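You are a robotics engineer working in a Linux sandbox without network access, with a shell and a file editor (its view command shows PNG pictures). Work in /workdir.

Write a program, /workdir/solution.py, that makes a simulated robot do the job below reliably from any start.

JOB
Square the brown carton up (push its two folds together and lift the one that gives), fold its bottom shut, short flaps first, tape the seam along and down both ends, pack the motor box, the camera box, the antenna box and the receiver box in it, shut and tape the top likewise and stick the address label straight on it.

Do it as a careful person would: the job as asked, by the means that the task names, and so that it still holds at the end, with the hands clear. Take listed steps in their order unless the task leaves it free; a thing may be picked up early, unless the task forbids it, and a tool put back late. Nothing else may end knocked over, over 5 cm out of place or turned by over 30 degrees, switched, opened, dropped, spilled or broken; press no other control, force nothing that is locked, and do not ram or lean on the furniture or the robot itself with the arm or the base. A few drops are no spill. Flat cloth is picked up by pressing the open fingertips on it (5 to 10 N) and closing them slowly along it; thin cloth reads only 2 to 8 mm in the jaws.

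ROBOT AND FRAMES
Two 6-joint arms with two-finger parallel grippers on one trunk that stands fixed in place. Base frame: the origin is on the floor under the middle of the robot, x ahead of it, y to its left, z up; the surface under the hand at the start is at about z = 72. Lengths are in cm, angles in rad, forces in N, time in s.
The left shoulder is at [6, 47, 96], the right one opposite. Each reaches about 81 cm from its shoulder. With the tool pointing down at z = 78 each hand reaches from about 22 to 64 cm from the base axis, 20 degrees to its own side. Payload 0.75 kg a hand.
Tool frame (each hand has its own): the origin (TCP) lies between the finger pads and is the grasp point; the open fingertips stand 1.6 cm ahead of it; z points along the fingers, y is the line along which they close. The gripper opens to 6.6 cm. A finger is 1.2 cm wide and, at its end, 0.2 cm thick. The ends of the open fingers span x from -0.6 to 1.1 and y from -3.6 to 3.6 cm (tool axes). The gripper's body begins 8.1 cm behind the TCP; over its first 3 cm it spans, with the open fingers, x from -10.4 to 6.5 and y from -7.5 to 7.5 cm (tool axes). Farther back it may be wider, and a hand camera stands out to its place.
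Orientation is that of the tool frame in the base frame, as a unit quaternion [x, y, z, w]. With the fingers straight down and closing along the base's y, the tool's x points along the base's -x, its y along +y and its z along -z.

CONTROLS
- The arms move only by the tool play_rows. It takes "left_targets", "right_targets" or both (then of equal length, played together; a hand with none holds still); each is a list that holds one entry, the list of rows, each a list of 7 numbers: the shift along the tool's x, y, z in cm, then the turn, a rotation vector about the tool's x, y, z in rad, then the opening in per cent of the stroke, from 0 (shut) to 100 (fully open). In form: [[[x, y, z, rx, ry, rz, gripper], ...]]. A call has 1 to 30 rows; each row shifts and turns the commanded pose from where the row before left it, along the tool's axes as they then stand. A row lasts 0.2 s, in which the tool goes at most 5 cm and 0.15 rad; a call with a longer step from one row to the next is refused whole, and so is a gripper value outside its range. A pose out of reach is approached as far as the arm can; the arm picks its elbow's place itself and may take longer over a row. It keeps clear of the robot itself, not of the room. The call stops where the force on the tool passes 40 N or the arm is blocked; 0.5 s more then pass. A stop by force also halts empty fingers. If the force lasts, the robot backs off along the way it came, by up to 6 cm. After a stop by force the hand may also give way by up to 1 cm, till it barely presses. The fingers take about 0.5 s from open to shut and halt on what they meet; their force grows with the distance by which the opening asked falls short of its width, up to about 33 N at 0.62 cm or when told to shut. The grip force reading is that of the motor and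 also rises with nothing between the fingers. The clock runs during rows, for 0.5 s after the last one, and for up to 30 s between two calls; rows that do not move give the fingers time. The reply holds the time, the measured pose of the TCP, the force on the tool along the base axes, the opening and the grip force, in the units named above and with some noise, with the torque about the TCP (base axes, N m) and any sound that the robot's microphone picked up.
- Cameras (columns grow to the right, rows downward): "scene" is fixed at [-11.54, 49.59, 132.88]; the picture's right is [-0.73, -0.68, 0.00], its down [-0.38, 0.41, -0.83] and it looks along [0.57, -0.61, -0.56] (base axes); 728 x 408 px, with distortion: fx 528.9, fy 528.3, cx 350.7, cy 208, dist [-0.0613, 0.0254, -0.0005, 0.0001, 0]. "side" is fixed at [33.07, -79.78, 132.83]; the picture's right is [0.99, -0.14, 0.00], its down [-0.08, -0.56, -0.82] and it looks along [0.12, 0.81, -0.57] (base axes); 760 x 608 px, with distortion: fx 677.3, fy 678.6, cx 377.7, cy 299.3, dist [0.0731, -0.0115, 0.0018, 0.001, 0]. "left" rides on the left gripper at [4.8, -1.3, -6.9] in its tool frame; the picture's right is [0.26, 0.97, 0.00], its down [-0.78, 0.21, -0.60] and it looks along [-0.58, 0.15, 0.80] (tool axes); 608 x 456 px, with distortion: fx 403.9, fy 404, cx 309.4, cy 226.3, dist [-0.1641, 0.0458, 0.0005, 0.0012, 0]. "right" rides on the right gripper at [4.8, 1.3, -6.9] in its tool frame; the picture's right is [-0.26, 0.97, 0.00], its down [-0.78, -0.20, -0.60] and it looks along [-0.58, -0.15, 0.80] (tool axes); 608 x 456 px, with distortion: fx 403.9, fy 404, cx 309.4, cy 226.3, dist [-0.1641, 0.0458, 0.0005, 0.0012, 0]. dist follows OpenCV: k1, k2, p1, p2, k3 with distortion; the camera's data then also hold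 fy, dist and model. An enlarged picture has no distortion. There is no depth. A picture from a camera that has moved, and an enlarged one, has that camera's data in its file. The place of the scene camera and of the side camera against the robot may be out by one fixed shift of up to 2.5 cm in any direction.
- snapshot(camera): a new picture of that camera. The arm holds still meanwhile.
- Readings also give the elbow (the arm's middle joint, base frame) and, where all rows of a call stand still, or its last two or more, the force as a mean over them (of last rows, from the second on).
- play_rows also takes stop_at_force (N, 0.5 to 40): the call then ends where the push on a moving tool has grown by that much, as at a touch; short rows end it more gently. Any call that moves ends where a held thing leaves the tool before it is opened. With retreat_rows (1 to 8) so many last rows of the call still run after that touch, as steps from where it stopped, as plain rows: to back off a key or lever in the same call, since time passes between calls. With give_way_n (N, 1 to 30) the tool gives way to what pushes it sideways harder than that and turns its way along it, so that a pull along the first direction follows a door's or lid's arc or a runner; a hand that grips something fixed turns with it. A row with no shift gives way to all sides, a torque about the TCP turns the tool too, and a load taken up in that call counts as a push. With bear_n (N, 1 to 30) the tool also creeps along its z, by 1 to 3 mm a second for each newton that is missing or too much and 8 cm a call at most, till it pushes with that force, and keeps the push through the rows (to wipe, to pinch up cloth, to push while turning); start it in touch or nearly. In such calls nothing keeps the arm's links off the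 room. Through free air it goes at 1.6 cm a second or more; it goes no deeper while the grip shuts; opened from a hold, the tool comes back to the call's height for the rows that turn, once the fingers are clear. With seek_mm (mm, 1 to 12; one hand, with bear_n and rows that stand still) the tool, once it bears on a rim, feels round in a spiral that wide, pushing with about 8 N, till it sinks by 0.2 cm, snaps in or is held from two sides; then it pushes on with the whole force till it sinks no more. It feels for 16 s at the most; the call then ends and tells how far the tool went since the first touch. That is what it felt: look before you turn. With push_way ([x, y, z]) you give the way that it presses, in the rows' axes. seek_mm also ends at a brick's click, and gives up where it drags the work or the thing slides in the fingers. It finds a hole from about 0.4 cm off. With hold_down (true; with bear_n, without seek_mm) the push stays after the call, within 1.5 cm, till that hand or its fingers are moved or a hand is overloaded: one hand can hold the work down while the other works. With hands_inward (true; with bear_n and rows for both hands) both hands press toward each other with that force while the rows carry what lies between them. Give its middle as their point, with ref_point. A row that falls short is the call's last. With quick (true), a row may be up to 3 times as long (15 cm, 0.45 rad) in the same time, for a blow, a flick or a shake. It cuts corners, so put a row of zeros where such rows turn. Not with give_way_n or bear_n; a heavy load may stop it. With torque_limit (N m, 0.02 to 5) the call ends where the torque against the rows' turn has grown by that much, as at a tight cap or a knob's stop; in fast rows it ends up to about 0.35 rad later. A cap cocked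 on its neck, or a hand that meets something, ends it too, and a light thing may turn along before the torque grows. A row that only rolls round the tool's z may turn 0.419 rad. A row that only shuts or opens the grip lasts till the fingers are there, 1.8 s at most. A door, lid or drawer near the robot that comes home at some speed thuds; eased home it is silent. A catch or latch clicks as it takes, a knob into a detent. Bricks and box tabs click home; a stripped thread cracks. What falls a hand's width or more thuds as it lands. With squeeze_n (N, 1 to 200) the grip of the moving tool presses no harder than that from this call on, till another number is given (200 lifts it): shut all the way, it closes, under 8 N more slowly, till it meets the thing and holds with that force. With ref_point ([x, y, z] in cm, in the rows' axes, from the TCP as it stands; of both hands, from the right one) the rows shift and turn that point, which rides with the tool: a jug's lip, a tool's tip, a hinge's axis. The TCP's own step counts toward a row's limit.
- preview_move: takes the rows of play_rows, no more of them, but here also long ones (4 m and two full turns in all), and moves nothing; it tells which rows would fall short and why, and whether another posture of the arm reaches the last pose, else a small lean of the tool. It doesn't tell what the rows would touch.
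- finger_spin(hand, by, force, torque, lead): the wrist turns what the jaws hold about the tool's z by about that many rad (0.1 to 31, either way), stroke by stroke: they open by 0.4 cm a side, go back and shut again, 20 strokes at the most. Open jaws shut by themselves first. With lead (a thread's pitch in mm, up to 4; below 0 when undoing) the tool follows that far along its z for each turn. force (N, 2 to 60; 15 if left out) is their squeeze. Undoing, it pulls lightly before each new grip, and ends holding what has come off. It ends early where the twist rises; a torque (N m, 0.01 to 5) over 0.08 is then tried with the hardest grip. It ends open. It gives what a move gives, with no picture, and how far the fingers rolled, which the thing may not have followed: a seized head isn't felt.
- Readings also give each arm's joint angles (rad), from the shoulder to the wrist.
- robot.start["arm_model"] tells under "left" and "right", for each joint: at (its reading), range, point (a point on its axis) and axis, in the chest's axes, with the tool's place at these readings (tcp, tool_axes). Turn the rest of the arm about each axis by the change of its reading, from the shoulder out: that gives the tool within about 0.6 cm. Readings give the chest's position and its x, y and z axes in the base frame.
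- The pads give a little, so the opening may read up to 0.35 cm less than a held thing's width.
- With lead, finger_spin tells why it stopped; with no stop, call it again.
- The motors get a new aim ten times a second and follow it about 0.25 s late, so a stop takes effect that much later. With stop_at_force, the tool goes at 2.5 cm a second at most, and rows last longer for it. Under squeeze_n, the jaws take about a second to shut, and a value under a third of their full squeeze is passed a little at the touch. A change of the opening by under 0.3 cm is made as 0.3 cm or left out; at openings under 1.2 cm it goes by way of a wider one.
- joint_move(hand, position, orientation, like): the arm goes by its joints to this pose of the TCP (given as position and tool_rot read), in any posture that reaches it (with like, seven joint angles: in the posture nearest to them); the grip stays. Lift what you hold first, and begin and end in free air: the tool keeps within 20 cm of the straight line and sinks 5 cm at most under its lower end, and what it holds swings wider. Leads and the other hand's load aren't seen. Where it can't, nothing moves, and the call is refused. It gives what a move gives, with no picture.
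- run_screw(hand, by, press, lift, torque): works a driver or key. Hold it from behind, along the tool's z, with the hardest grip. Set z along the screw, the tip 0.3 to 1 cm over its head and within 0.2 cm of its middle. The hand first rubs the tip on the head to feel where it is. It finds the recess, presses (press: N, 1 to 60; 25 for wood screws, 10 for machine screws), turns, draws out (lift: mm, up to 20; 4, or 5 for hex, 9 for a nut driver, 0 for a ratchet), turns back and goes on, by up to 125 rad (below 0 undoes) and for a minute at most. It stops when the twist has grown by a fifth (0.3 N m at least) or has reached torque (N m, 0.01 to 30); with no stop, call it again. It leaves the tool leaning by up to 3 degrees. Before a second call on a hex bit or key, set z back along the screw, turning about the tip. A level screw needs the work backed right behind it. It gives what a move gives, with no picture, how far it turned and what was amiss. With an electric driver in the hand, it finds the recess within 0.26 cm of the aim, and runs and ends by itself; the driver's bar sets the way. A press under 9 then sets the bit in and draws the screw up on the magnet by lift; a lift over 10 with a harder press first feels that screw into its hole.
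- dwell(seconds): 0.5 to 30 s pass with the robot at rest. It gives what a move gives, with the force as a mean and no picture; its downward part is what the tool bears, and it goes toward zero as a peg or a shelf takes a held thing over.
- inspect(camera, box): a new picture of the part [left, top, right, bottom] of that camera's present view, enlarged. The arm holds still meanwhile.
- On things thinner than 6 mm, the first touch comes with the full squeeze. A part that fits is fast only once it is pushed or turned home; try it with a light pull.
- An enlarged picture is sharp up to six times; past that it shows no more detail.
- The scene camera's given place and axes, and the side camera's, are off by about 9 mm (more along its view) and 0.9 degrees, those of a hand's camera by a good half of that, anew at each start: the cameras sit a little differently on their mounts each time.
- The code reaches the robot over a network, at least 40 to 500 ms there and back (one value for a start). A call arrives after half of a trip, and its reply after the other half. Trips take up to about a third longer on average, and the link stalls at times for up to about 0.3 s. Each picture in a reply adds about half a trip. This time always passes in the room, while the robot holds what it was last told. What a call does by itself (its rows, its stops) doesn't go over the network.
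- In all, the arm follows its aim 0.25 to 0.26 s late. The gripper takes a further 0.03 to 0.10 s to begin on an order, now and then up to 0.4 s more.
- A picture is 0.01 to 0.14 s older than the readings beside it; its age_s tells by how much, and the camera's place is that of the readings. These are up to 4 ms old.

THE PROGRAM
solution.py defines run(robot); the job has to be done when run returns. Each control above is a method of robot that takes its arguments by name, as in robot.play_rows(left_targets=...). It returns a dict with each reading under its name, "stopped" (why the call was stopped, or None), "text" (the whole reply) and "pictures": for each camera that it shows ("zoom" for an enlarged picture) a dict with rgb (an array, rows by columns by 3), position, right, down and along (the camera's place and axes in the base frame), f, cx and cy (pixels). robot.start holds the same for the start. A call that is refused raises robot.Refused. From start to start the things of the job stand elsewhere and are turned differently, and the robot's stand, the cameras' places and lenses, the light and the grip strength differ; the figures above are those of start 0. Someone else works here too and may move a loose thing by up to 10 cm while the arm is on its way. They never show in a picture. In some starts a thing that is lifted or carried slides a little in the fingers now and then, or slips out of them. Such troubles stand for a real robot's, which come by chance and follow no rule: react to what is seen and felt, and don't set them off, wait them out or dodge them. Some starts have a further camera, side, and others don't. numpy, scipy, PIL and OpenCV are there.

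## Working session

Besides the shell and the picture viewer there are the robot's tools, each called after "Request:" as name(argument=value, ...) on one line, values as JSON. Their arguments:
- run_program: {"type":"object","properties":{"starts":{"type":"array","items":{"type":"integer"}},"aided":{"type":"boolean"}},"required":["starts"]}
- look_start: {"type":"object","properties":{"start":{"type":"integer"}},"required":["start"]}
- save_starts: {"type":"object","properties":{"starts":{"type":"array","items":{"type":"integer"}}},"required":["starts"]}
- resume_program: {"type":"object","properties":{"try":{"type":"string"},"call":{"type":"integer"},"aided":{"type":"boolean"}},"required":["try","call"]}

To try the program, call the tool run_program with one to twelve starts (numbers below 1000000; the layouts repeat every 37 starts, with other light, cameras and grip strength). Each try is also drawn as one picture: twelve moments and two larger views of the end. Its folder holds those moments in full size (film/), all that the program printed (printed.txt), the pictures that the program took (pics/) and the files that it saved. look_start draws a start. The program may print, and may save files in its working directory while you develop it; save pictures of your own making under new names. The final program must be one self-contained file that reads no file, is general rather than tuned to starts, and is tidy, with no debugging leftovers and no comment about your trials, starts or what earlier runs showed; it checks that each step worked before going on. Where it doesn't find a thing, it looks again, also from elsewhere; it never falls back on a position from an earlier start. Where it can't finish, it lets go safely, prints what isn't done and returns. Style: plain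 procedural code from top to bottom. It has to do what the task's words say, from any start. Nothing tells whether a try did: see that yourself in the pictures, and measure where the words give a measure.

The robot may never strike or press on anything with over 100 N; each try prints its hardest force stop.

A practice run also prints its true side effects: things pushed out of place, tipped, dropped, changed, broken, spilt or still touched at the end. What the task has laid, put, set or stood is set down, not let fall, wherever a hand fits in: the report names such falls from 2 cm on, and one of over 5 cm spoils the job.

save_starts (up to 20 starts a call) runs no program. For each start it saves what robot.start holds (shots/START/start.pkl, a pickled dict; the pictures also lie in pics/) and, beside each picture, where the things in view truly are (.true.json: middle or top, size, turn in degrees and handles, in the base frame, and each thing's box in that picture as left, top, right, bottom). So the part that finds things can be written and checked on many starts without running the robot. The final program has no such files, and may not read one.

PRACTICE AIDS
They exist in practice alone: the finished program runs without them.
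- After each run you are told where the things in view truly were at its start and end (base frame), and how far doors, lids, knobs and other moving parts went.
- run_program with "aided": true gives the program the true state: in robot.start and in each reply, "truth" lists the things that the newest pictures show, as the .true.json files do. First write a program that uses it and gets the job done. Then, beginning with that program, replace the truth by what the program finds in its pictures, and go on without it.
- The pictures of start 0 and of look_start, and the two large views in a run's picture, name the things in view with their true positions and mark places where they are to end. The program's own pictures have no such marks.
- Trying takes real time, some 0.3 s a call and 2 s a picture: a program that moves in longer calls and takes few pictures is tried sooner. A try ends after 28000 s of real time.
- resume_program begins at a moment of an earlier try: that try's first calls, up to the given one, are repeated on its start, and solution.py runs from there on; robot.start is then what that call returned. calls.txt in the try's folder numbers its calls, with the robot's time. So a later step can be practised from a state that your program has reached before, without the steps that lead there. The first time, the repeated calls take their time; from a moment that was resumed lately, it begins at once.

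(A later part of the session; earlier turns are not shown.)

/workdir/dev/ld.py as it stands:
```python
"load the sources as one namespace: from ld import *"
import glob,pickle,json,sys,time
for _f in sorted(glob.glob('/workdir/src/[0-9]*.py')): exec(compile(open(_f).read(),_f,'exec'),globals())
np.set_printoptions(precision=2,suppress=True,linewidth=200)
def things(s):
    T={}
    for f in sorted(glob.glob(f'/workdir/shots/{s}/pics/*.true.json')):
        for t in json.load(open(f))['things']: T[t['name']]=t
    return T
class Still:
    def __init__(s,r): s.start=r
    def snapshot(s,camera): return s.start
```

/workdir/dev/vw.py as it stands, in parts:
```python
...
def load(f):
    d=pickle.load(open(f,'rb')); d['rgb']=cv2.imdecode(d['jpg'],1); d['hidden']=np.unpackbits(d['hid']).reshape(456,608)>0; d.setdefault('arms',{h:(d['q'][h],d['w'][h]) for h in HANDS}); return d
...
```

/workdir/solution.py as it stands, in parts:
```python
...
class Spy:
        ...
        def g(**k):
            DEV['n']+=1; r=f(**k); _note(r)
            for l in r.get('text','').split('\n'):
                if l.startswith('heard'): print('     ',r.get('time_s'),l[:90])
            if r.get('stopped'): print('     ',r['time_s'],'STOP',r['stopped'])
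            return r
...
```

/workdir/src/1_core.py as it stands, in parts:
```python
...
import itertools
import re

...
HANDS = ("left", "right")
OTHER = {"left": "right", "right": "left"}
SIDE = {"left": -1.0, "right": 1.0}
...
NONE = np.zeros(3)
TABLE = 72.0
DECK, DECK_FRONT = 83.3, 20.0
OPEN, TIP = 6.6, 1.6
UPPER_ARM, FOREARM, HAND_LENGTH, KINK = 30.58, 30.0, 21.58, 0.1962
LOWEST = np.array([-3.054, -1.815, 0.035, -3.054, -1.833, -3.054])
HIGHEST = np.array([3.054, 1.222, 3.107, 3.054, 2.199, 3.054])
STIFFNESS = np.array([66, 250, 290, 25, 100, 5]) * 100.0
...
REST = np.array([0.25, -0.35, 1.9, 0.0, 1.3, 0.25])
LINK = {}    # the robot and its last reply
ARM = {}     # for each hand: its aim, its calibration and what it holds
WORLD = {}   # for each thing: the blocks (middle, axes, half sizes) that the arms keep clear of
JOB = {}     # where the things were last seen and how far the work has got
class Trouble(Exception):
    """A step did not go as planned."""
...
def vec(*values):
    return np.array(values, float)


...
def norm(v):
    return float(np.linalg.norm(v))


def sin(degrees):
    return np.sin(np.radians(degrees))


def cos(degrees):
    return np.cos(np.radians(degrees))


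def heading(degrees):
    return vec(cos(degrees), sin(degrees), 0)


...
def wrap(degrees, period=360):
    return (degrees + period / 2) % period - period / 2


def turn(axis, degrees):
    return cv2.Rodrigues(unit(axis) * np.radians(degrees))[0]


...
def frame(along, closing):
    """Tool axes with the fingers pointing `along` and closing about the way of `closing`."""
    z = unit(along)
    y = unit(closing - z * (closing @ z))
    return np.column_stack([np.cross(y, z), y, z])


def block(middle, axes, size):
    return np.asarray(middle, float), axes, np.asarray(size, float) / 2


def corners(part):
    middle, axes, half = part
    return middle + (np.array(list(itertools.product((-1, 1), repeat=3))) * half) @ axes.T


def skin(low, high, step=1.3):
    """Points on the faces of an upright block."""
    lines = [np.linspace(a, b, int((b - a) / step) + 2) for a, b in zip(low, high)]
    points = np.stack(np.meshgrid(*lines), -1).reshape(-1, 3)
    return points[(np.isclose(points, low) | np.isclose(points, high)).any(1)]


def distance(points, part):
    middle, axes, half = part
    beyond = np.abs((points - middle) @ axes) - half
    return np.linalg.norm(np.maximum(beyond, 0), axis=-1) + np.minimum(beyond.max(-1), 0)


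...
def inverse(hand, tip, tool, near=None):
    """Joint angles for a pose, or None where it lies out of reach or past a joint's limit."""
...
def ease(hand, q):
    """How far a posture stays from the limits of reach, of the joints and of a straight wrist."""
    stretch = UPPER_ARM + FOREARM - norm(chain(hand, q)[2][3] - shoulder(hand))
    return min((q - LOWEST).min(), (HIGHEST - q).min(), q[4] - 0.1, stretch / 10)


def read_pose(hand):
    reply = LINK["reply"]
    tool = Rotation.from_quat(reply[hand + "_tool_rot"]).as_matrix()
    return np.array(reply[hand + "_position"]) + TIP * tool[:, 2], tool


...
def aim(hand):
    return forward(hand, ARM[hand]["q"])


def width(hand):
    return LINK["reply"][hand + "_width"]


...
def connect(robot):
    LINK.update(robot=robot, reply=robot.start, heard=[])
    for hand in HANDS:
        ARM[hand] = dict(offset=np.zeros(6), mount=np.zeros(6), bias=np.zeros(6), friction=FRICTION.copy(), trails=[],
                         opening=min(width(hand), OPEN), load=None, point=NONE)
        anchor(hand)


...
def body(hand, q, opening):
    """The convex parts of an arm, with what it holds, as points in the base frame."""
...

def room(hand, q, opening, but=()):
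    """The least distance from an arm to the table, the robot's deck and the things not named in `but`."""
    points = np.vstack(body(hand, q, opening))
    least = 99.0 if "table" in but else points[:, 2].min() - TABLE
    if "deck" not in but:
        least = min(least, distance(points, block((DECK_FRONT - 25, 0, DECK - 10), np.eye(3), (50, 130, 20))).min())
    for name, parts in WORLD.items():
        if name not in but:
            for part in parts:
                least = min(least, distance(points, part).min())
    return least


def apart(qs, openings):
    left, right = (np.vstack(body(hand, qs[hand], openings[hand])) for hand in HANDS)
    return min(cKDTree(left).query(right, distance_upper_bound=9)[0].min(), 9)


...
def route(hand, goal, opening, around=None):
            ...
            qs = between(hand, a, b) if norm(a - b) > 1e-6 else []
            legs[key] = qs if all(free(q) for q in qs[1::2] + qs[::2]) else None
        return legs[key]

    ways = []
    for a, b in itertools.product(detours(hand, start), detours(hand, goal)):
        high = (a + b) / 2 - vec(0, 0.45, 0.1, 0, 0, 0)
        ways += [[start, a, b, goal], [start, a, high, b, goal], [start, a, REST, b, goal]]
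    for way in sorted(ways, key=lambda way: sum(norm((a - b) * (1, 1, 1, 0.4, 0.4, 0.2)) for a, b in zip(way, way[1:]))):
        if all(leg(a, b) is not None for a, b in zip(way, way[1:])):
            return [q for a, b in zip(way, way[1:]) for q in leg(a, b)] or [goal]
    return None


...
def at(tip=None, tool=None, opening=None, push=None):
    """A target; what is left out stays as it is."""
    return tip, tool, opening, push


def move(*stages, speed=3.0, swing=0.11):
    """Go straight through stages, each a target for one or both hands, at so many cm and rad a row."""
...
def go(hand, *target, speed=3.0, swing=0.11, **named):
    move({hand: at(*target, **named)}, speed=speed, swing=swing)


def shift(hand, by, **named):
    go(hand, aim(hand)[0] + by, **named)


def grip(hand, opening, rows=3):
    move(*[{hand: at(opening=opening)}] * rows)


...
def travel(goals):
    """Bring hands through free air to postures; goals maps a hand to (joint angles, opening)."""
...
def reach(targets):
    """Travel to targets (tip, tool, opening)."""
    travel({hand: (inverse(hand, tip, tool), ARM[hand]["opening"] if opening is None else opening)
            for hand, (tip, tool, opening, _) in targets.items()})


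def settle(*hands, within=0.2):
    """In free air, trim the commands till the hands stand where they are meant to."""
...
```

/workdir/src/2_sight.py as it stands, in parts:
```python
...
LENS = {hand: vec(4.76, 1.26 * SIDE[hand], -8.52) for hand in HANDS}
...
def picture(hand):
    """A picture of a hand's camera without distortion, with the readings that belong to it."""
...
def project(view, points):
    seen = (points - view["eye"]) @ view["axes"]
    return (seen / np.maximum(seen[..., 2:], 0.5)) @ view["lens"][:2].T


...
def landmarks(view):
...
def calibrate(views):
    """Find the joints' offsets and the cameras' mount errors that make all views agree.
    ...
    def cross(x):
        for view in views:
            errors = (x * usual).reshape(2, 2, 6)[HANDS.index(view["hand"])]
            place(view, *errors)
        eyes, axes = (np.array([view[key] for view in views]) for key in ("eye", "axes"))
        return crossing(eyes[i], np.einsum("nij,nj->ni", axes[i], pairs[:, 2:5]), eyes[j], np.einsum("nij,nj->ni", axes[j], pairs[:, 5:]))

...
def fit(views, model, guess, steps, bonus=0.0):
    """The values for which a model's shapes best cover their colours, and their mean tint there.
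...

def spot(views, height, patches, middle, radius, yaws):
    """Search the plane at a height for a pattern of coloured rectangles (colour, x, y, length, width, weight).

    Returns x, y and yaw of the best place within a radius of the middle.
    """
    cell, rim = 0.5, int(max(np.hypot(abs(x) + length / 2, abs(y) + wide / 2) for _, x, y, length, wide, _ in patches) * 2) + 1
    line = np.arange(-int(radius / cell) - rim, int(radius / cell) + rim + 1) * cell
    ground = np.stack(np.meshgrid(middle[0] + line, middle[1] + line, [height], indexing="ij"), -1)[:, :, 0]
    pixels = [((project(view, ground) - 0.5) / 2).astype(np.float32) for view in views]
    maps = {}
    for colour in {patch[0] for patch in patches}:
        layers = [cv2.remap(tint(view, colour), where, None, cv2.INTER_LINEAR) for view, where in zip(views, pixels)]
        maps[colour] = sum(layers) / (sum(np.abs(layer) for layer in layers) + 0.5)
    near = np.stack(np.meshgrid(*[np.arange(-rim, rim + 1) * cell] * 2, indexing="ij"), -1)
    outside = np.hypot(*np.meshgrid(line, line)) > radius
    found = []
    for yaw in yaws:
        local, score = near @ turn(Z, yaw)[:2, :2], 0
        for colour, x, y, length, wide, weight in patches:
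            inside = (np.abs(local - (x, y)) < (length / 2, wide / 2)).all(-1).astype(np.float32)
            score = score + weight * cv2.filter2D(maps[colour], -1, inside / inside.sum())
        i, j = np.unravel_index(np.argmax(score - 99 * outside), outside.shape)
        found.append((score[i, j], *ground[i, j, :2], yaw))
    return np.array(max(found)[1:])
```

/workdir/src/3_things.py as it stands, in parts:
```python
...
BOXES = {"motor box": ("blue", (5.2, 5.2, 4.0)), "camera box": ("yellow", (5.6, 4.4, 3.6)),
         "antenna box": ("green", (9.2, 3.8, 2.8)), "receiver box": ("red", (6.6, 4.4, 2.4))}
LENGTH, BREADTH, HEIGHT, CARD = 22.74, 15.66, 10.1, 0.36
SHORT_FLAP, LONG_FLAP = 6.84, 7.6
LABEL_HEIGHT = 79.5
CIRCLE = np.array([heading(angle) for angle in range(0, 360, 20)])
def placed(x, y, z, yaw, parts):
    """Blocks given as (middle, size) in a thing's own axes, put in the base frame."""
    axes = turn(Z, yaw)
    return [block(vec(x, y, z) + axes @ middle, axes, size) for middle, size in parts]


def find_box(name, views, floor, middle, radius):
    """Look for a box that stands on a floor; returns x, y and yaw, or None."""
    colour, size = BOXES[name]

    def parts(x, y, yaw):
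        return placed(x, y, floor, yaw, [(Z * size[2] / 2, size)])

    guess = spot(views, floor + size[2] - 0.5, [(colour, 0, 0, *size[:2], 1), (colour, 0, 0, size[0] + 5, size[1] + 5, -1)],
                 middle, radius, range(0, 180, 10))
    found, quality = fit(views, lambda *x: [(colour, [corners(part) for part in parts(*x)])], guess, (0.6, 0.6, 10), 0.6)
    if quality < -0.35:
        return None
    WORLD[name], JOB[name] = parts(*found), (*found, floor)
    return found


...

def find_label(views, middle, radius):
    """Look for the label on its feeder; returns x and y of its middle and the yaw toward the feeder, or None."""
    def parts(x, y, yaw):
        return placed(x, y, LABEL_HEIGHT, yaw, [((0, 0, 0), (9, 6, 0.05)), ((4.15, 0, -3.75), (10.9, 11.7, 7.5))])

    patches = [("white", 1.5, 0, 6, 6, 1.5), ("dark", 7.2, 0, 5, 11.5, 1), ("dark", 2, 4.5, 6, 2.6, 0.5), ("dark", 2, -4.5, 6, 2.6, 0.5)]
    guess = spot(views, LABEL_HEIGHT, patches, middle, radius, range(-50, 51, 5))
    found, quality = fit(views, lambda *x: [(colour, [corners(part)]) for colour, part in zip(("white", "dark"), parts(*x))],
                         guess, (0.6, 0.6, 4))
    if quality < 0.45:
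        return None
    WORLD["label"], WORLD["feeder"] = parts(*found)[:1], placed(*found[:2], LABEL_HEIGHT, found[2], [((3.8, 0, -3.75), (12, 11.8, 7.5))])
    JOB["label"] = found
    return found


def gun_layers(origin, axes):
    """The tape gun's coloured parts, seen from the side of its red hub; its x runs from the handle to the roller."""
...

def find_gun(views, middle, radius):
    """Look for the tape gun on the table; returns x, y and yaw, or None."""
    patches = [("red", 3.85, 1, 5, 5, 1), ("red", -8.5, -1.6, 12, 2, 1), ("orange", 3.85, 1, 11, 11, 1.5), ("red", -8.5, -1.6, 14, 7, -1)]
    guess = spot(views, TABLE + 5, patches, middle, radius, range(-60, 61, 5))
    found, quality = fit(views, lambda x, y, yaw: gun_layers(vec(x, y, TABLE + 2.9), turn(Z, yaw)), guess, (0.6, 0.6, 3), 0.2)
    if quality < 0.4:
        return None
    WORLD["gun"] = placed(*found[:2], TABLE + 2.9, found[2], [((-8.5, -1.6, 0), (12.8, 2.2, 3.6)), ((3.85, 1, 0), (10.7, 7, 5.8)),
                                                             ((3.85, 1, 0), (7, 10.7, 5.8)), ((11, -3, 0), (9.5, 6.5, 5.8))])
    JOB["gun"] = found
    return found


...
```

View /workdir/v/a.jpg

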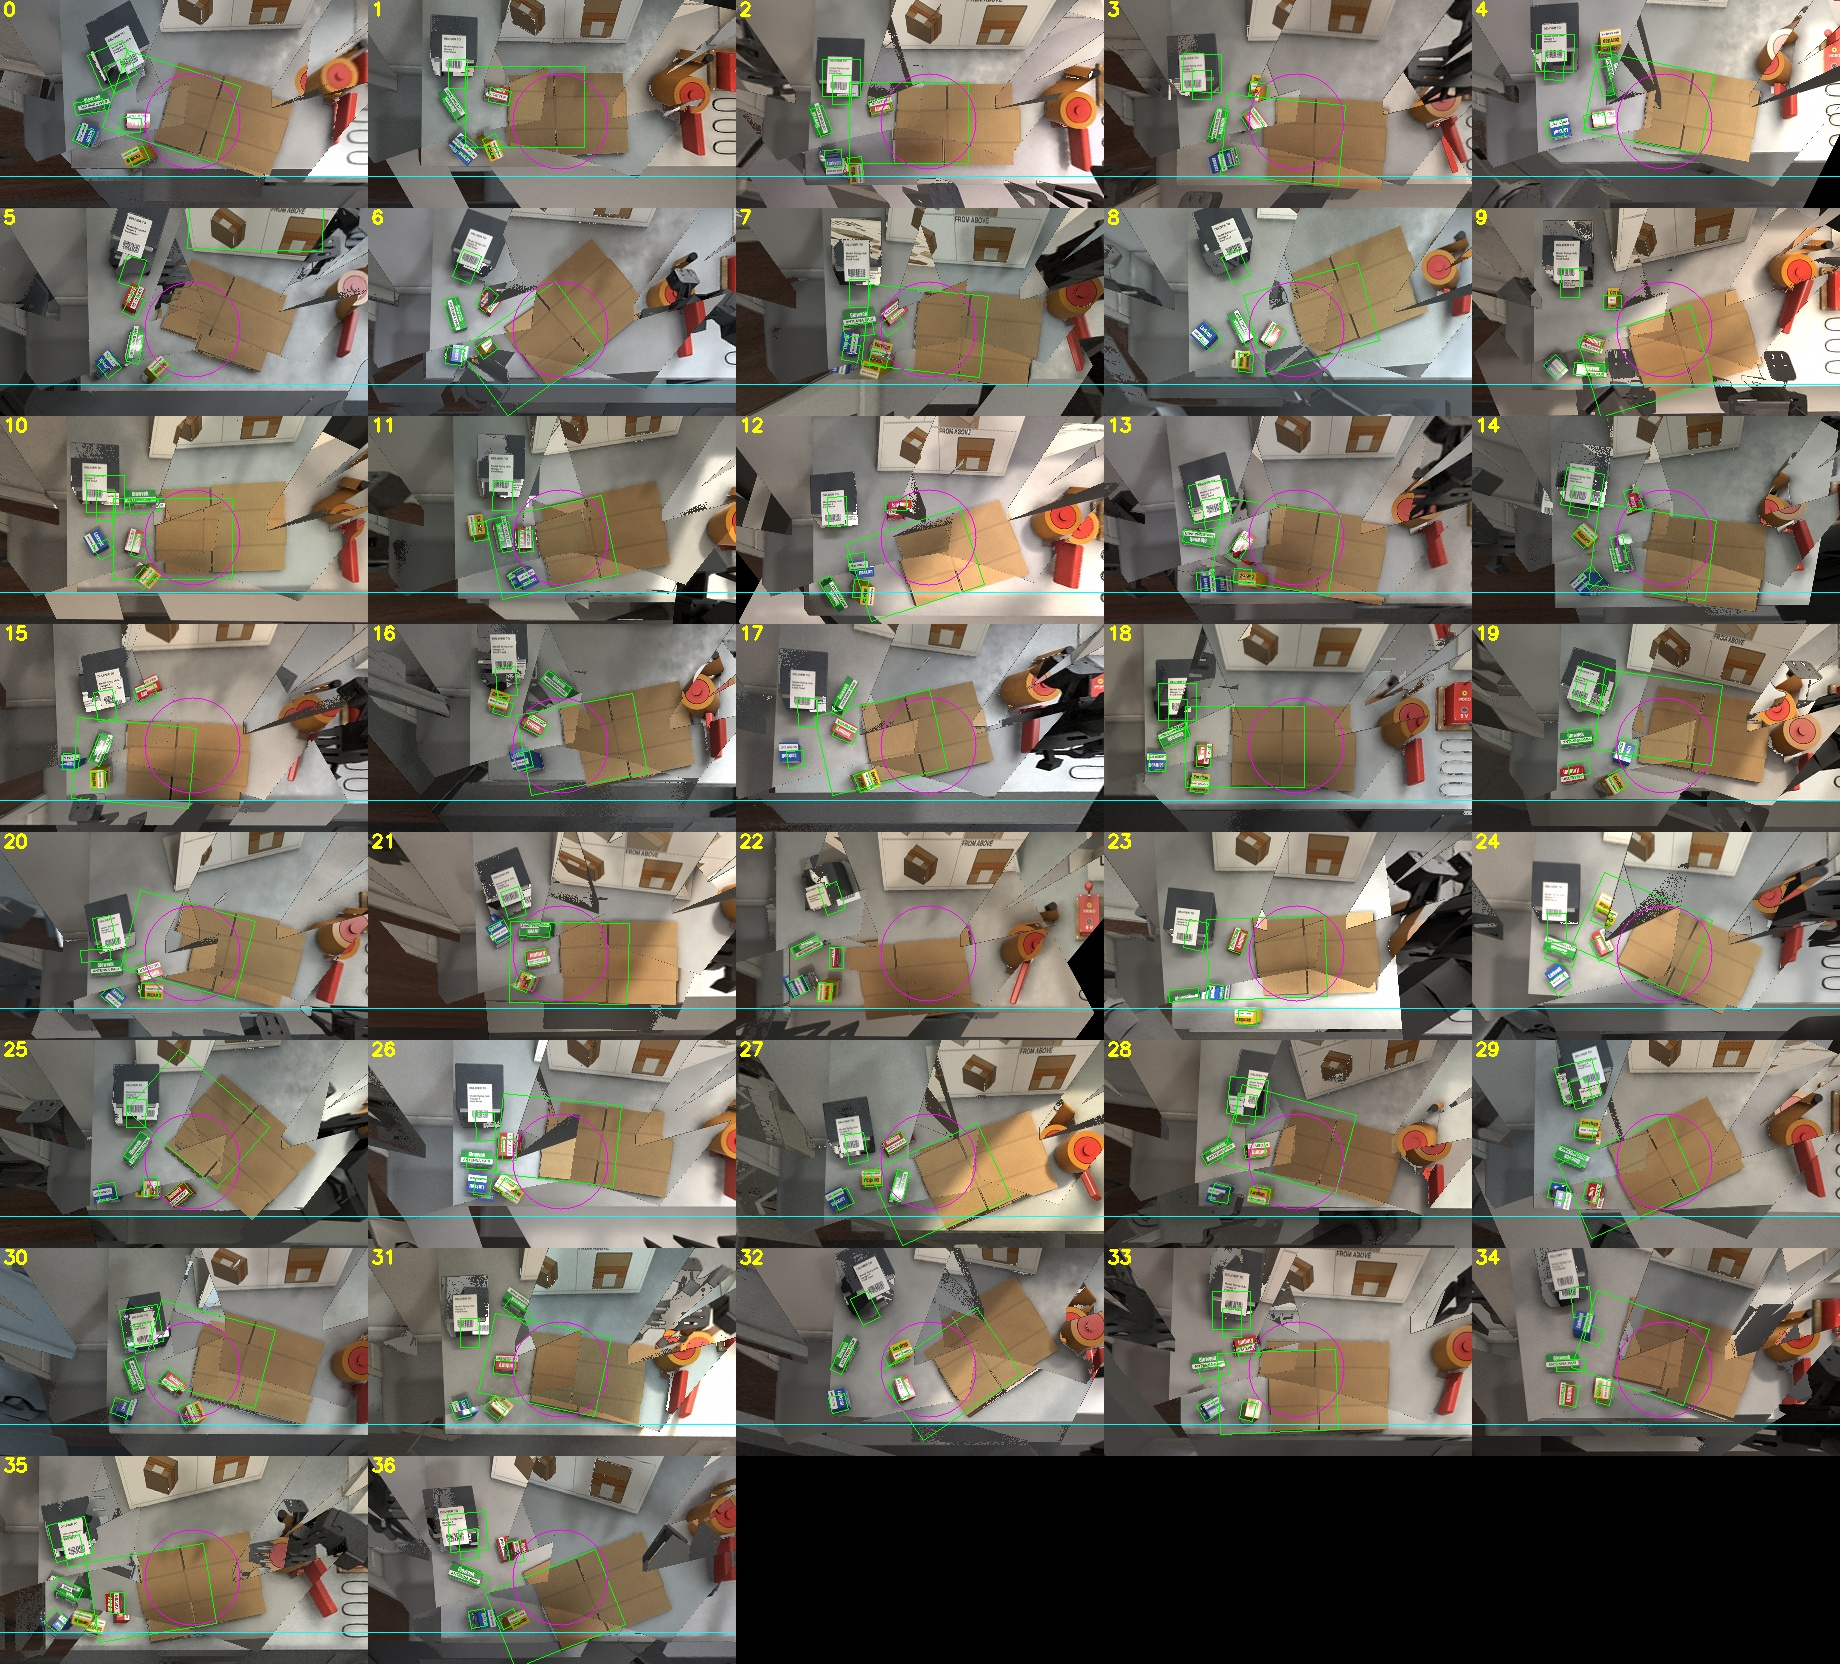

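```bash
cd /workdir/dev && cat > t6.py <<'E'
from vw import *
for s in range(37):
    T=things(s); f=T['label feeder']; l=T['address label']; c=T.get('brown carton'); g=T.get('red tape gun')
    P=np.vstack([corners(block(f['centre'],turn(Z,f['yaw']),f['size'])),corners(block(l['centre'],turn(Z,l['yaw']),l['size']))])
    B=block(f['centre'],turn(Z,f['yaw']),f['size']); Lb=block(l['centre'],turn(Z,l['yaw']),l['size'])
    # lowest y of feeder with x<53, x<47
    G=np.stack(np.meshgrid(np.arange(30,53,.25),np.arange(-10,40,.25),[79.4]),-1).reshape(-1,3); ins=G[(distance(G,B)<0.1)|(distance(G,Lb)<0.2)]
    m=lambda X:ins[ins[:,0]<X,1].min() if (ins[:,0]<X).any() else 99
    print(s,'feeder xmin %.0f ymin(x<53) %.0f (x<48) %.0f'%(P[:,0].min(),m(53),m(48)),'carton',c and (c['centre'][:2],c['yaw']),'gun',g and (g['centre'][:2],g['yaw']))
E
python3 t6.py
```

```text
0 feeder xmin 51 ymin(x<53) 9 (x<48) 99 carton ([44.3, -10.8], -108.0) gun NoneTraceback (most recent call last):
  File "/workdir/dev/t6.py", line 3, in <module>
    T=things(s); f=T['label feeder']; l=T['address label']; c=T.get('brown carton'); g=T.get('red tape gun')
                   ~^^^^^^^^^^^^^^^^
KeyError: 'label feeder'
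```

```bash
cd /workdir/dev && sed -i "s/f=T\['label feeder'\]; l=T\['address label'\];/l=T.get('address label') or T['label feeder']; f=T.get('label feeder') or dict(centre=np.array(l['centre'])+3.8*heading(l['yaw']+90)-3.75*Z,yaw=l['yaw'],size=[12,11.8,7.5]);/" t6.py && python3 t6.py
```

```text
0 feeder xmin 51 ymin(x<53) 9 (x<48) 99 carton ([44.3, -10.8], -108.0) gun None
1 feeder xmin 52 ymin(x<53) 19 (x<48) 99 carton ([46.5, -6.5], -90.0) gun None
2 feeder xmin 47 ymin(x<53) 11 (x<48) 14 carton ([41.5, -11.5], -90.0) gun None
3 feeder xmin 49 ymin(x<53) 14 (x<48) 99 carton ([35.5, -13.5], -95.0) gun None
4 feeder xmin 55 ymin(x<53) 99 (x<48) 99 carton ([46.4, -12.7], -101.0) gun None
5 feeder xmin 55 ymin(x<53) 99 (x<48) 99 carton None gun None
6 feeder xmin 56 ymin(x<53) 99 (x<48) 99 carton ([40.4, -7.2], -54.0) gun None
7 feeder xmin 49 ymin(x<53) 6 (x<48) 99 carton ([40.9, -16.5], -96.0) gun None
8 feeder xmin 56 ymin(x<53) 99 (x<48) 99 carton ([47.7, -22.1], -74.0) gun None
9 feeder xmin 52 ymin(x<53) 16 (x<48) 99 carton ([34.1, -11.4], -73.0) gun None
10 feeder xmin 47 ymin(x<53) 11 (x<48) 14 carton ([41.5, -11.5], -90.0) gun None
11 feeder xmin 50 ymin(x<53) 2 (x<48) 99 carton ([40.4, -14.9], -78.0) gun None
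12 feeder xmin 46 ymin(x<53) 12 (x<48) 15 carton ([35.9, -13.2], -72.0) gun None
13 feeder xmin 45 ymin(x<53) 10 (x<48) 12 carton ([38.0, -11.2], -99.0) gun None
14 feeder xmin 48 ymin(x<53) 10 (x<48) 99 carton ([36.4, -13.9], -98.0) gun None
15 feeder xmin 50 ymin(x<53) 13 (x<48) 99 carton ([35.8, 0.8], -95.0) gun None
16 feeder xmin 57 ymin(x<53) 99 (x<48) 99 carton ([43.8, -24.2], -79.0) gun None
17 feeder xmin 48 ymin(x<53) 22 (x<48) 24 carton ([44.7, -2.6], -77.0) gun None
18 feeder xmin 47 ymin(x<53) 21 (x<48) 24 carton ([41.5, -1.5], -90.0) gun None
19 feeder xmin 52 ymin(x<53) 10 (x<48) 99 carton ([49.7, -15.6], -98.0) gun None
20 feeder xmin 44 ymin(x<53) 11 (x<48) 12 carton ([42.7, -15.9], -105.0) gun None
21 feeder xmin 53 ymin(x<53) 5 (x<48) 99 carton ([38.9, -20.4], -91.0) gun None
22 feeder xmin 54 ymin(x<53) 99 (x<48) 99 carton None gun None
23 feeder xmin 43 ymin(x<53) 14 (x<48) 15 carton ([40.9, -8.5], -88.0) gun None
24 feeder xmin 45 ymin(x<53) 18 (x<48) 20 carton ([45.3, -10.0], -114.0) gun None
25 feeder xmin 53 ymin(x<53) 4 (x<48) 99 carton ([50.4, -17.5], -131.0) gun None
26 feeder xmin 48 ymin(x<53) 7 (x<48) 99 carton ([48.0, -17.0], -96.0) gun None
27 feeder xmin 41 ymin(x<53) 6 (x<48) 6 carton ([37.9, -20.5], -66.0) gun None
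28 feeder xmin 54 ymin(x<53) 99 (x<48) 99 carton ([47.1, -15.1], -105.0) gun None
29 feeder xmin 58 ymin(x<53) 99 (x<48) 99 carton ([40.0, -5.9], -66.0) gun None
30 feeder xmin 47 ymin(x<53) -1 (x<48) 2 carton ([44.8, -22.3], -105.0) gun None
31 feeder xmin 49 ymin(x<53) 12 (x<48) 99 carton ([41.9, -12.6], -102.0) gun None
32 feeder xmin 56 ymin(x<53) 99 (x<48) 99 carton ([44.8, -23.0], -56.0) gun None
33 feeder xmin 52 ymin(x<53) 7 (x<48) 99 carton ([35.4, -11.8], -88.0) gun None
34 feeder xmin 58 ymin(x<53) 99 (x<48) 99 carton ([46.2, -9.7], -109.0) gun None
35 feeder xmin 45 ymin(x<53) 21 (x<48) 23 carton ([38.4, -4.8], -81.0) gun None
36 feeder xmin 48 ymin(x<53) 12 (x<48) 20 carton ([35.0, -15.6], -68.0) gun None
```

```bash
cd /workdir && python3 - <<'E'
import re
p='src/1_core.py'; s=open(p).read()
old=s[s.index('def room(hand'):s.index('def apart(')]
new='''def gap(points, but=()):
    """The least distance from points to the table, the robot's deck and the things, but for those named."""
    parts = [part for name, parts in WORLD.items() if name not in but for part in parts]
    return min(distance(points, part).min() for part in parts)


def room(hand, q, opening, but=()):
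    if q is None:
        return -99.0
    return gap(np.vstack(body(hand, q, opening)), but)


'''
s=s.replace(old,new)
s=s.replace('''    LINK.update(robot=robot, reply=robot.start, heard=[])
''','''    LINK.update(robot=robot, reply=robot.start, heard=[])
    WORLD["table"] = [block((0, 0, TABLE - 20), np.eye(3), (400, 400, 40))]
    WORLD["deck"] = [block((DECK_FRONT - 25, 0, DECK - 10), np.eye(3), (50, 130, 20))]
''')
s=s.replace('''    for way in sorted(ways, key=lambda way: sum(norm((a - b) * (1, 1, 1, 0.4, 0.4, 0.2)) for a, b in zip(way, way[1:]))):''','''    for way in sorted(ways, key=lambda way: sum(map(effort, way, way[1:]))):''')
s=s.replace('''def read_pose(hand):''','''def effort(q0, q1):
    return norm((q1 - q0) * (1, 1, 1, 0.4, 0.4, 0.25))


def read_pose(hand):''')
s=s.replace('''LOWEST = np.array([-3.054, -1.815, 0.035, -3.054, -1.833, -3.054])
HIGHEST = np.array([3.054, 1.222, 3.107, 3.054, 2.199, 3.054])''','''LOWEST = np.array([-1.5, -1.815, 0.035, -3.054, -1.833, -3.054])
HIGHEST = np.array([1.8, 1.222, 3.107, 3.054, 2.199, 3.054])''')
open(p,'w').write(s)

p='src/3_things.py'; s=open(p).read()
old=s[s.index('def find_box('):s.index('def find_label(')]
new='''def find_box(name, views, middle, radius):
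    """Look for a box within a radius of a point on the surface that it stands on."""
    colour, size = BOXES[name]

    def parts(x, y, yaw):
        return placed(x, y, middle[2], yaw, [(Z * size[2] / 2, size)])

    guess = spot(views, middle[2] + size[2] - 0.5, [(colour, 0, 0, *size[:2], 1), (colour, 0, 0, size[0] + 5, size[1] + 5, -1)],
                 middle, radius, range(0, 180, 10))
    found, quality = fit(views, lambda *x: [(colour, [corners(part) for part in parts(*x)])], guess, (0.6, 0.6, 10), 0.6)
    if quality < -0.35 or not in_view(views, parts(*found)):
        return False
    WORLD[name], JOB[name] = parts(*found), (vec(*found[:2], middle[2]), found[2])
    return True


def flat_carton(x, y, yaw):
    return placed(x, y, TABLE, yaw, [((0, 0, 0.45), (36.3, HEIGHT, 0.9)), ((-3.7, 0, 0.2), (28.9, HEIGHT + 2 * SHORT_FLAP, 0.4)),
                                     ((-7.4, 0, 0.2), (21.5, HEIGHT + 2 * LONG_FLAP, 0.4)),
                                     ((7.4, 0, 1.1), (21.5, HEIGHT + 2 * LONG_FLAP, 0.4))])


def find_flat_carton(views, middle, radius):
    guess = spot(views, TABLE + 0.7, [("brown", 0, 0, 36, 25, 1), ("brown", 0, 0, 42, 31, -0.5)], middle, radius, range(-160, -19, 5))
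    found, quality = fit(views, lambda *x: [("brown", [corners(part) for part in flat_carton(*x)])], guess, (1, 1, 3))
    if quality < 0.75 or not in_view(views, flat_carton(*found)):
        return False
    WORLD["carton"], JOB["flat carton"] = flat_carton(*found), (vec(*found[:2], TABLE), found[2])
    return True


'''
s=s.replace(old,new)
s=s.replace('''    """Look for the label on its feeder; returns x and y of its middle and the yaw toward the feeder, or None."""''','''    """Look for the label on its feeder; its yaw points toward the feeder."""''')
s=s.replace('''    if quality < 0.45:
        return None
''','''    if quality < 0.45 or not in_view(views, parts(*found)[:1]):
        return False
''').replace('''    JOB["label"] = found
    return found
''','''    JOB["label"] = vec(*found[:2], LABEL_HEIGHT), found[2]
    return True
''')
old=s[s.index('def find_gun('):]
new='''def gun_parts(origin, axes):
    parts = [((-8.5, -1.6, 0), (12.8, 2.2, 3.6)), ((3.85, 1, 0), (10.7, 6, 5.8)), ((3.85, 1, 0), (6, 10.7, 5.8)), ((11.4, -3.2, 0), (8.6, 6.1, 5.8))]
    return [block(origin + axes @ middle, axes, size) for middle, size in parts]


def find_gun(views, middle, radius):
    patches = [("red", 3.85, 1, 5, 5, 1), ("red", -8.5, -1.6, 12, 2, 1), ("orange", 3.85, 1, 11, 11, 1.5), ("red", -8.5, -1.6, 14, 7, -1)]
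    guess = spot(views, TABLE + 5, patches, middle, radius, range(-60, 61, 5))
    (x, y, yaw), quality = fit(views, lambda x, y, yaw: gun_layers(vec(x, y, GUN_HEIGHT), turn(Z, yaw)), guess, (0.6, 0.6, 3), 0.2)
    parts = gun_parts(vec(x, y, GUN_HEIGHT), turn(Z, yaw))
    if quality < 0.4 or not in_view(views, parts[:2]):
        return False
    WORLD["gun"], JOB["gun"] = parts, (vec(x, y, GUN_HEIGHT), yaw)
    return True


def find_leaflet(points):
    """The tall leaflet at the back, as a block behind the leaning plane that holds the most landmarks."""
    points = np.array([point for point in points if point[0] > 55 and abs(point[1] + 15) < 45 and gap(point[None]) > 1.8]).reshape(-1, 3)
    planes = []
    for yaw in range(-40, 41, 2):
        depths = points @ turn(Z, yaw) @ turn(Y, 20) @ X
        planes += [(np.sum(np.abs(depths - depth) < 0.6), yaw, depth) for depth in depths[::10]]
    count, yaw, depth = max(planes, default=(0, 0, 0))
    if count < 40:
        return block((80, -15, TABLE), np.eye(3), (36, 70, 56))
    axes = turn(Z, yaw) @ turn(Y, 20)
    local = points @ axes
    left = np.percentile(local[np.abs(local[:, 0] - depth) < 0.6, 1], 95) + 3
    foot = (TABLE - depth * axes[2, 0]) / axes[2, 2]
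    return block(axes @ vec(depth + 10, left - 23, foot + 13), axes, (20, 46, 32))


'''
s=s.replace(old,new).replace("LABEL_HEIGHT = 79.5","LABEL_HEIGHT, GUN_HEIGHT = 79.5, 74.9")
open(p,'w').write(s)

p='src/2_sight.py'; s=open(p).read()
s=s.replace('''def spot(views''','''def in_view(views, parts):
    """Whether the pictures between them show most of the corners of some blocks."""
    points = np.vstack([corners(part) for part in parts])
    shown = np.zeros(len(points), bool)
    for view in views:
        columns, rows = np.clip(project(view, points) + 1, 0, np.add(view["hidden"].shape[::-1], 1)).astype(int).T
        shown |= ~np.pad(view["hidden"], 1, constant_values=True)[rows, columns]
    return shown.mean() >= 0.7


def spot(views''')
s=s.rstrip()+"\n\n\n"
open(p,'w').write(s)
E
sed -i '1{/^$/d}' src/3_things.py; sed -i '1{/^$/d}' src/3_things.py; head -3 src/3_things.py
cat > src/4_find.py <<'E'
# ---------------------------------------------------------------- looking

SIGHT = {hand: frame(vec(-0.43, -0.12 * SIDE[hand], 0.9), Y) for hand in HANDS}
SURVEY = {
    "left": [(0.78, 0.15, 1.3, 0.42, 1.1, 1.03), (0.77, 0.53, 0.82, 0.11, 1.68, 0.44), (0.65, 0.6, 1.08, 0.06, 1.23, -0.9),
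             (0.86, 0.19, 1.18, -0.58, 1.79, -1.64), (0.99, 0.34, 1.65, -1.13, 1.08, -0.97), (0.91, 0.19, 1.77, -0.53, 0.74, -0.89),
             (-0.03, 0.02, 1.83, 0.98, 1.67, 0.28), (-0.45, 0.14, 2.23, 1.61, 1.62, 0.32)],
    "right": [(0.82, 0.2, 1.48, -0.1, 1.56, 1.27), (0.21, 0.03, 1.75, 0.89, 1.37, 1.0), (-0.14, 0.06, 1.6, 1.15, 1.26, 1.27),
              (-0.36, 0.51, 1.62, 1.42, 1.83, 0.97), (-0.44, 0.07, 1.52, 0.26, 2.0, -0.37), (0.16, 0.02, 2.07, 0.86, 1.04, -0.89),
              (0.74, 0.12, 1.47, -0.1, 1.21, -0.61), (0.64, 0.59, 0.84, 0.22, 1.54, -0.29)]}


def viewpoint(hand, point, far, around, used):
    """The nearest free posture from which a hand's camera sees a point, not close to the places used before."""
    options = []
    for slope, azimuth, roll in itertools.product((48, 60, 72), range(0, 360, 30), range(0, 360, 30)):
        eye = point + far * (cos(slope) * heading(azimuth) + sin(slope) * Z)
        tool = frame(point - eye, heading(roll + 15)) @ SIGHT[hand].T
        q = inverse(hand, eye - tool @ LENS[hand], tool)
        if q is not None and ease(hand, q) > 0.2 and abs(q[3]) < 2 and all(norm(eye - other) > far / 2 for other in used):
            options.append((effort(q, ARM[hand]["q"]) + 0.01 * abs(slope - 60), eye, q))
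    other_arm = cKDTree(np.vstack(body(OTHER[hand], around, OPEN)))
    for _, eye, q in sorted(options, key=lambda option: option[0]):
        line = np.linspace(point, eye, 12)
        if (room(hand, q, OPEN) > 3 and other_arm.query(np.vstack(body(hand, q, OPEN) + [line]))[0].min() > 5.5
                and gap(line[2:], ("carton", "gun")) > 1):
            return q, eye
    return None, None


def locate(name, find, hands, point, far):
    """Look at a point with some hands' cameras till `find` makes out the thing, each time from elsewhere and farther off."""
    used = []
    for more in (0, 6, 14, 20):
        postures = {hand: ARM[hand]["q"] if hand in hands or ARM[hand]["load"] is not None else REST for hand in HANDS}
        ready = []
        for hand in hands:
            q, eye = viewpoint(hand, point, far + more, postures[OTHER[hand]], used)
            if q is not None:
                postures[hand], ready, used = q, ready + [hand], used + [eye]
        travel({hand: (q, OPEN) for hand, q in postures.items() if ARM[hand]["load"] is None})
        if ready and find([picture(hand) for hand in ready], 12 + more):
            return
    raise Trouble(f"the {name} is not to be seen")


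def look_round():
    """Calibrate the arms from pictures all round the table and find the things in them."""
    WORLD["unseen"] = [block((50, 0, TABLE), np.eye(3), (80, 200, 22)), block((80, 0, TABLE), np.eye(3), (36, 200, 56))]
    views = []
    for order in (1, -1):
        for postures in list(zip(*SURVEY.values()))[::order]:
            travel({hand: (np.array(q) - (0, 0.1 * (order < 0), 0, 0, 0, 0), OPEN) for hand, q in zip(HANDS, postures)})
            views += [picture(hand) for hand in HANDS]
        points = calibrate(views)
        if points is not None:
            break
    else:
        raise Trouble("the pictures do not show enough to calibrate the arms")
    searches = {"label": (find_label, "left", vec(55, 16, LABEL_HEIGHT), 22), "gun": (find_gun, "right", vec(50, -55, TABLE), 22),
                "flat carton": (find_flat_carton, "right", vec(44, -22, TABLE), 22)}
    searches.update({name: (partial(find_box, name), "left", vec(43, 12, TABLE), 32) for name in BOXES})
    for name, (find, hand, middle, radius) in searches.items():
        if not find(views, middle, radius):
            locate(name, lambda views, _: find(views, middle, radius), [hand], middle, 42)
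    del WORLD["unseen"]
    WORLD["leaflet"] = [find_leaflet(points)]


E
sed -i 's/^import re$/import re\nfrom functools import partial/' src/1_core.py
cat > src/5_boxes.py <<'E'
# ---------------------------------------------------------------- the boxes

PARKING = {"antenna box": (3.5, 4.8), "receiver box": (3.5, -4.8), "motor box": (13.5, 4.8), "camera box": (13.5, -4.8)}


def locate_box(name, hand):
    middle = JOB[name][0]
    locate(name, lambda views, radius: find_box(name, views, middle, radius), [hand], middle + 2 * Z, 30)


def box_pose(name, tip, tool):
    """A pose given in the axes of a box, from the middle of its foot, put in the base frame."""
    middle, yaw = JOB[name]
    return middle + turn(Z, yaw) @ tip, turn(Z, yaw) @ tool


def best_grasp(name, hands):
    """The roomiest way to take a box from the table: (merit, hand, tip, tool, opening), in the axes of the box."""
    size = vec(*BOXES[name][1])
    options = []
    for closing, tilt, slide, spare in itertools.product((X, -X, Y, -Y), (0, -20, 20, -40, 40), (0, -1, 1), (2.4, 1.3)):
        along, wide = np.cross(closing, Z), abs(closing @ size)
        if wide < 5.7:
            tool = frame(along * sin(tilt) - Z * cos(tilt), closing)
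            tip = Z * max(size[2] - 2.2, 0.9) + along * (slide * (abs(along @ size) / 2 - 1.4) + sin(tilt))
            opening = min(wide + spare, OPEN)
            options.append((0.5 * (opening - wide) - 0.012 * abs(tilt) - 0.35 * abs(slide), tip, tool, opening))
    best = (-9.0,)
    for (merit, tip, tool, opening), hand in itertools.product(sorted(options, key=lambda option: -option[0]), hands):
        if merit + 1.5 > best[0]:
            qs = [inverse(hand, *box_pose(name, tip - back * tool[:, 2], tool)) for back in (0, 3, 6.5)]
            clear = min(room(hand, q, opening, (name, "table", "carton")) for q in qs)
            if clear > 0.15 and min(ease(hand, q) for q in qs) > 0.1:
                merit += min(clear, 1.5) - 0.1 * abs(qs[0][5] - qs[0][0])
                best = max(best, (merit, hand, tip, tool, opening), key=lambda option: option[0])
    return best


def take_box(name, hand, tip, tool, opening):
    """Take a box by a grasp given in its axes and lift it clear."""
    size, (middle, yaw) = vec(*BOXES[name][1]), JOB[name]
    reach({hand: at(*box_pose(name, tip - 6.5 * tool[:, 2], tool), opening)})
    if not find_box(name, [picture(hand)], middle, 3) or norm(JOB[name][0] - middle) > 2:
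        raise Trouble(f"the {name} is no longer where it was")
    JOB[name] = JOB[name][0], yaw + wrap(JOB[name][1] - yaw, 90 if size[0] == size[1] else 180)
    go(hand, *box_pose(name, tip - 3.2 * tool[:, 2], tool))
    settle(hand)
    go(hand, *box_pose(name, tip, tool), speed=1.2)
    grip(hand, 0, 4)
    check_hold(hand, name, abs(tool[:, 1] @ size))
    ARM[hand]["load"] = (skin(size * (-0.5, -0.5, 0), size * (0.5, 0.5, 1)) - tip) @ tool
    del WORLD[name]
    rises = [(aim(hand)[0] + rise * Z - 2 * aim(hand)[1][:, 2] * (1, 1, 0)) for rise in (3, 6.5)]
    move(*[{hand: at(place)} for place in rises], speed=1.5)
    check_hold(hand, name, abs(tool[:, 1] @ size))


def check_hold(hand, name, wide):
    if not -0.7 < width(hand) - wide < 0.5:
        ARM[hand]["load"] = None
        raise Trouble(f"the {hand} hand does not hold the {name}")


def park_box(name):
    """Put a box on the robot's deck, out of the carton's way and in reach of the right hand."""
    locate_box(name, "left")
    _, hand, tip, tool, opening = best_grasp(name, HANDS)
    size, place = vec(*BOXES[name][1]), vec(*PARKING[name], DECK)
    take_box(name, hand, tip, tool, opening)
    options = []
    for yaw in range(0, 360, 90 if size[0] == size[1] else 180):
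        axes = turn(Z, yaw)
        qs = [inverse(hand, place + axes @ tip + rise * Z, axes @ tool) for rise in (0, 6)]
        if min(room(hand, q, opening, ("deck",)) for q in qs) > 0.5:
            options.append((effort(qs[1], ARM[hand]["q"]) + 3 * max(0, (axes @ tool)[0, 2]) - ease(hand, qs[1]), yaw))
    JOB[name] = place, min(options)[1]
    tip, tool = box_pose(name, tip, tool)
    reach({hand: at(tip + 6 * Z, tool)})
    go(hand, tip + 1.5 * Z)
    check_hold(hand, name, width(hand))
    go(hand, tip - 0.1 * Z, speed=0.7)
    ARM[hand]["load"] = None
    grip(hand, opening)
    WORLD[name] = placed(*place, JOB[name][1], [(Z * size[2] / 2, size)])
    shift(hand, -6 * tool[:, 2])


def park_boxes():
    left = list(BOXES)
    while left:
        name = max(left, key=lambda name: best_grasp(name, HANDS)[0])
        park_box(name)
        left.remove(name)


E
cat > dev/t7.py <<'E'
from vw import *
st=pickle.load(open('/workdir/shots/18/start.pkl','rb')); connect(Still(st)); W0=dict(WORLD)
for s in range(37):
    T=things(s); WORLD.clear(); WORLD.update(W0); t0=time.time()
    l=T.get('address label') or T['label feeder']; c=np.array(l['centre']); yaw=l['yaw']+90
    WORLD['label']=placed(*c,yaw,[((0,0,0),(9,6,.05))]); WORLD['feeder']=placed(*c,yaw,[((3.8,0,-3.75),(12,11.8,7.5))])
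    left=[n for n in BOXES if n in T]
    for n in left: WORLD[n]=[block(T[n]['centre'],turn(Z,T[n]['yaw']),T[n]['size'])]; JOB[n]=(vec(*T[n]['centre'][:2],72),T[n]['yaw'])
    out=[]
    while left:
        G={n:best_grasp(n,HANDS) for n in left}; n=max(left,key=lambda n:G[n][0]); g=G[n]; left.remove(n); del WORLD[n]
        out.append('%s %.1f'%(n[:3],g[0])+(' %s t%.0f o%.1f'%(g[1][0],np.degrees(np.arccos(-g[3][2,2])),g[4]) if len(g)>1 else ' NONE'))
    print(s,' | '.join(out),'%.0fs'%(time.time()-t0))
E
cd dev && python3 t7.py
```

```text
# ---------------------------------------------------------------- the things

BOXES = {"motor box": ("blue", (5.2, 5.2, 4.0)), "camera box": ("yellow", (5.6, 4.4, 3.6)),
0 ant 2.6 l t0 o6.2 | cam 2.5 l t0 o6.6 | rec 2.4 l t0 o6.6 | mot 2.2 l t0 o6.6 0s
1 ant 2.4 l t20 o6.2 | mot 2.1 l t0 o6.6 | cam 2.6 l t0 o6.6 | rec 2.1 l t0 o6.6 1s
2 ant 2.4 l t20 o6.2 | mot 2.0 l t0 o6.6 | cam 2.6 l t0 o6.6 | rec 1.9 l t20 o6.6 1s
3 ant 2.7 l t0 o6.2 | rec 2.5 l t0 o6.6 | mot 2.2 l t0 o6.6 | cam 1.7 r t40 o6.6 0s
4 rec 2.5 l t0 o6.6 | mot 2.2 l t0 o6.6 | ant 2.1 l t40 o6.2 | cam -9.0 NONE 0s
5 ant 2.7 l t0 o6.2 | cam 2.5 l t0 o6.6 | rec 2.3 l t20 o6.6 | mot 2.1 l t0 o6.6 0s
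6 ant 2.7 l t0 o6.2 | cam 2.5 l t0 o6.6 | mot 2.2 l t0 o6.6 | rec 2.0 l t20 o6.6 0s
7 cam 2.5 l t0 o6.6 | rec 2.3 l t20 o6.6 | mot 2.2 l t0 o6.6 | ant 2.1 l t40 o6.2 1s
8 ant 2.7 l t0 o6.2 | cam 2.6 l t0 o6.6 | rec 2.5 r t0 o6.6 | mot 2.1 l t0 o6.6 0s
9 rec 2.4 l t0 o6.6 | ant 2.6 l t0 o6.2 | cam 2.2 l t20 o6.6 | mot 2.1 l t0 o6.6 0s
10 rec 2.6 l t0 o6.6 | cam 2.5 l t0 o6.6 | mot 2.1 l t0 o6.6 | ant -9.0 NONE 1s
11 cam 2.3 l t0 o6.6 | mot 2.2 l t0 o6.6 | ant 2.0 l t0 o6.2 | rec 2.6 l t0 o6.6 1s
12 ant 2.5 l t20 o6.2 | cam 2.3 l t20 o6.6 | mot 2.2 l t0 o6.6 | rec -9.0 NONE 0s
13 rec 2.5 l t0 o6.6 | cam 2.4 l t0 o6.6 | mot 2.2 l t0 o6.6 | ant 1.4 l t40 o6.2 1s
14 ant 2.7 l t0 o6.2 | cam 2.3 l t20 o6.6 | mot 2.1 l t0 o6.6 | rec 2.1 r t40 o6.6 0s
15 ant 2.7 l t0 o6.2 | cam 2.6 l t0 o6.6 | mot 2.2 l t0 o6.6 | rec -9.0 NONE 0s
16 rec 2.2 r t20 o6.6 | mot 2.2 l t0 o6.6 | ant 2.1 r t40 o6.2 | cam 1.7 l t20 o6.6 0s
17 cam 2.6 l t0 o6.6 | rec 2.4 l t0 o6.6 | mot 2.2 l t0 o6.6 | ant -9.0 NONE 0s
18 rec 2.6 l t0 o6.6 | cam 2.5 l t0 o6.6 | mot 2.2 l t0 o6.6 | ant 1.8 l t40 o6.2 1s
19 cam 2.5 l t0 o6.6 | rec 2.5 l t0 o6.6 | ant 2.3 l t0 o6.2 | mot 2.2 l t0 o6.6 0s
20 rec 2.5 l t0 o6.6 | cam 2.4 l t0 o6.6 | mot 2.1 l t0 o6.6 | ant 0.9 l t40 o6.2 1s
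21 cam 2.6 l t0 o6.6 | rec 2.5 r t0 o6.6 | ant 2.3 r t20 o6.2 | mot 1.6 l t40 o6.6 1s
22 rec 2.6 l t0 o6.6 | ant 2.6 l t0 o6.2 | mot 2.2 l t0 o6.6 | cam 2.6 l t0 o6.6 0s
23 ant 2.5 l t0 o6.2 | rec 2.5 l t0 o6.6 | mot 2.2 l t0 o6.6 | cam 1.1 l t40 o6.6 2s
24 rec 2.5 l t0 o6.6 | mot 2.1 l t0 o6.6 | ant 2.0 l t20 o6.2 | cam 1.0 l t20 o6.6 1s
25 cam 2.6 l t0 o6.6 | rec 2.5 r t0 o6.6 | ant 2.4 l t20 o6.2 | mot 2.2 l t0 o6.6 0s
26 cam 2.5 l t0 o6.6 | mot 2.2 l t0 o6.6 | ant 2.4 l t0 o6.2 | rec 2.3 l t20 o6.6 1s
27 ant 2.3 r t0 o6.2 | mot 2.2 l t0 o6.6 | cam 2.0 r t40 o6.6 | rec 1.1 l t20 o6.6 1s
28 ant 2.6 l t0 o6.2 | cam 2.5 l t0 o6.6 | rec 2.2 l t20 o6.6 | mot 2.2 l t0 o6.6 0s
29 ant 2.6 l t0 o6.2 | rec 2.6 l t0 o6.6 | mot 2.2 l t0 o6.6 | cam 2.1 l t0 o6.6 0s
30 ant 2.7 l t0 o6.2 | cam 2.6 r t0 o6.6 | rec 2.5 r t0 o6.6 | mot 2.2 l t0 o6.6 0s
31 cam 2.5 l t0 o6.6 | rec 2.5 l t0 o6.6 | mot 2.2 l t0 o6.6 | ant -9.0 NONE 0s
32 ant 2.7 l t0 o6.2 | rec 2.6 l t0 o6.6 | cam 2.2 l t20 o6.6 | mot 2.2 l t0 o6.6 0s
33 cam 2.6 l t0 o6.6 | ant 2.6 l t0 o6.2 | mot 2.1 l t0 o6.6 | rec 0.9 l t0 o6.6 1s
34 rec 2.6 l t0 o6.6 | cam 2.6 l t0 o6.6 | ant 2.5 l t0 o6.2 | mot 1.9 l t20 o6.6 0s
35 rec 2.6 l t0 o6.6 | cam 2.3 l t20 o6.6 | ant 2.3 l t20 o6.2 | mot 2.1 l t0 o6.6 0s
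36 cam 2.5 l t0 o6.6 | mot 2.2 l t0 o6.6 | ant 2.1 l t40 o6.2 | rec 2.1 l t40 o6.6 0s
```

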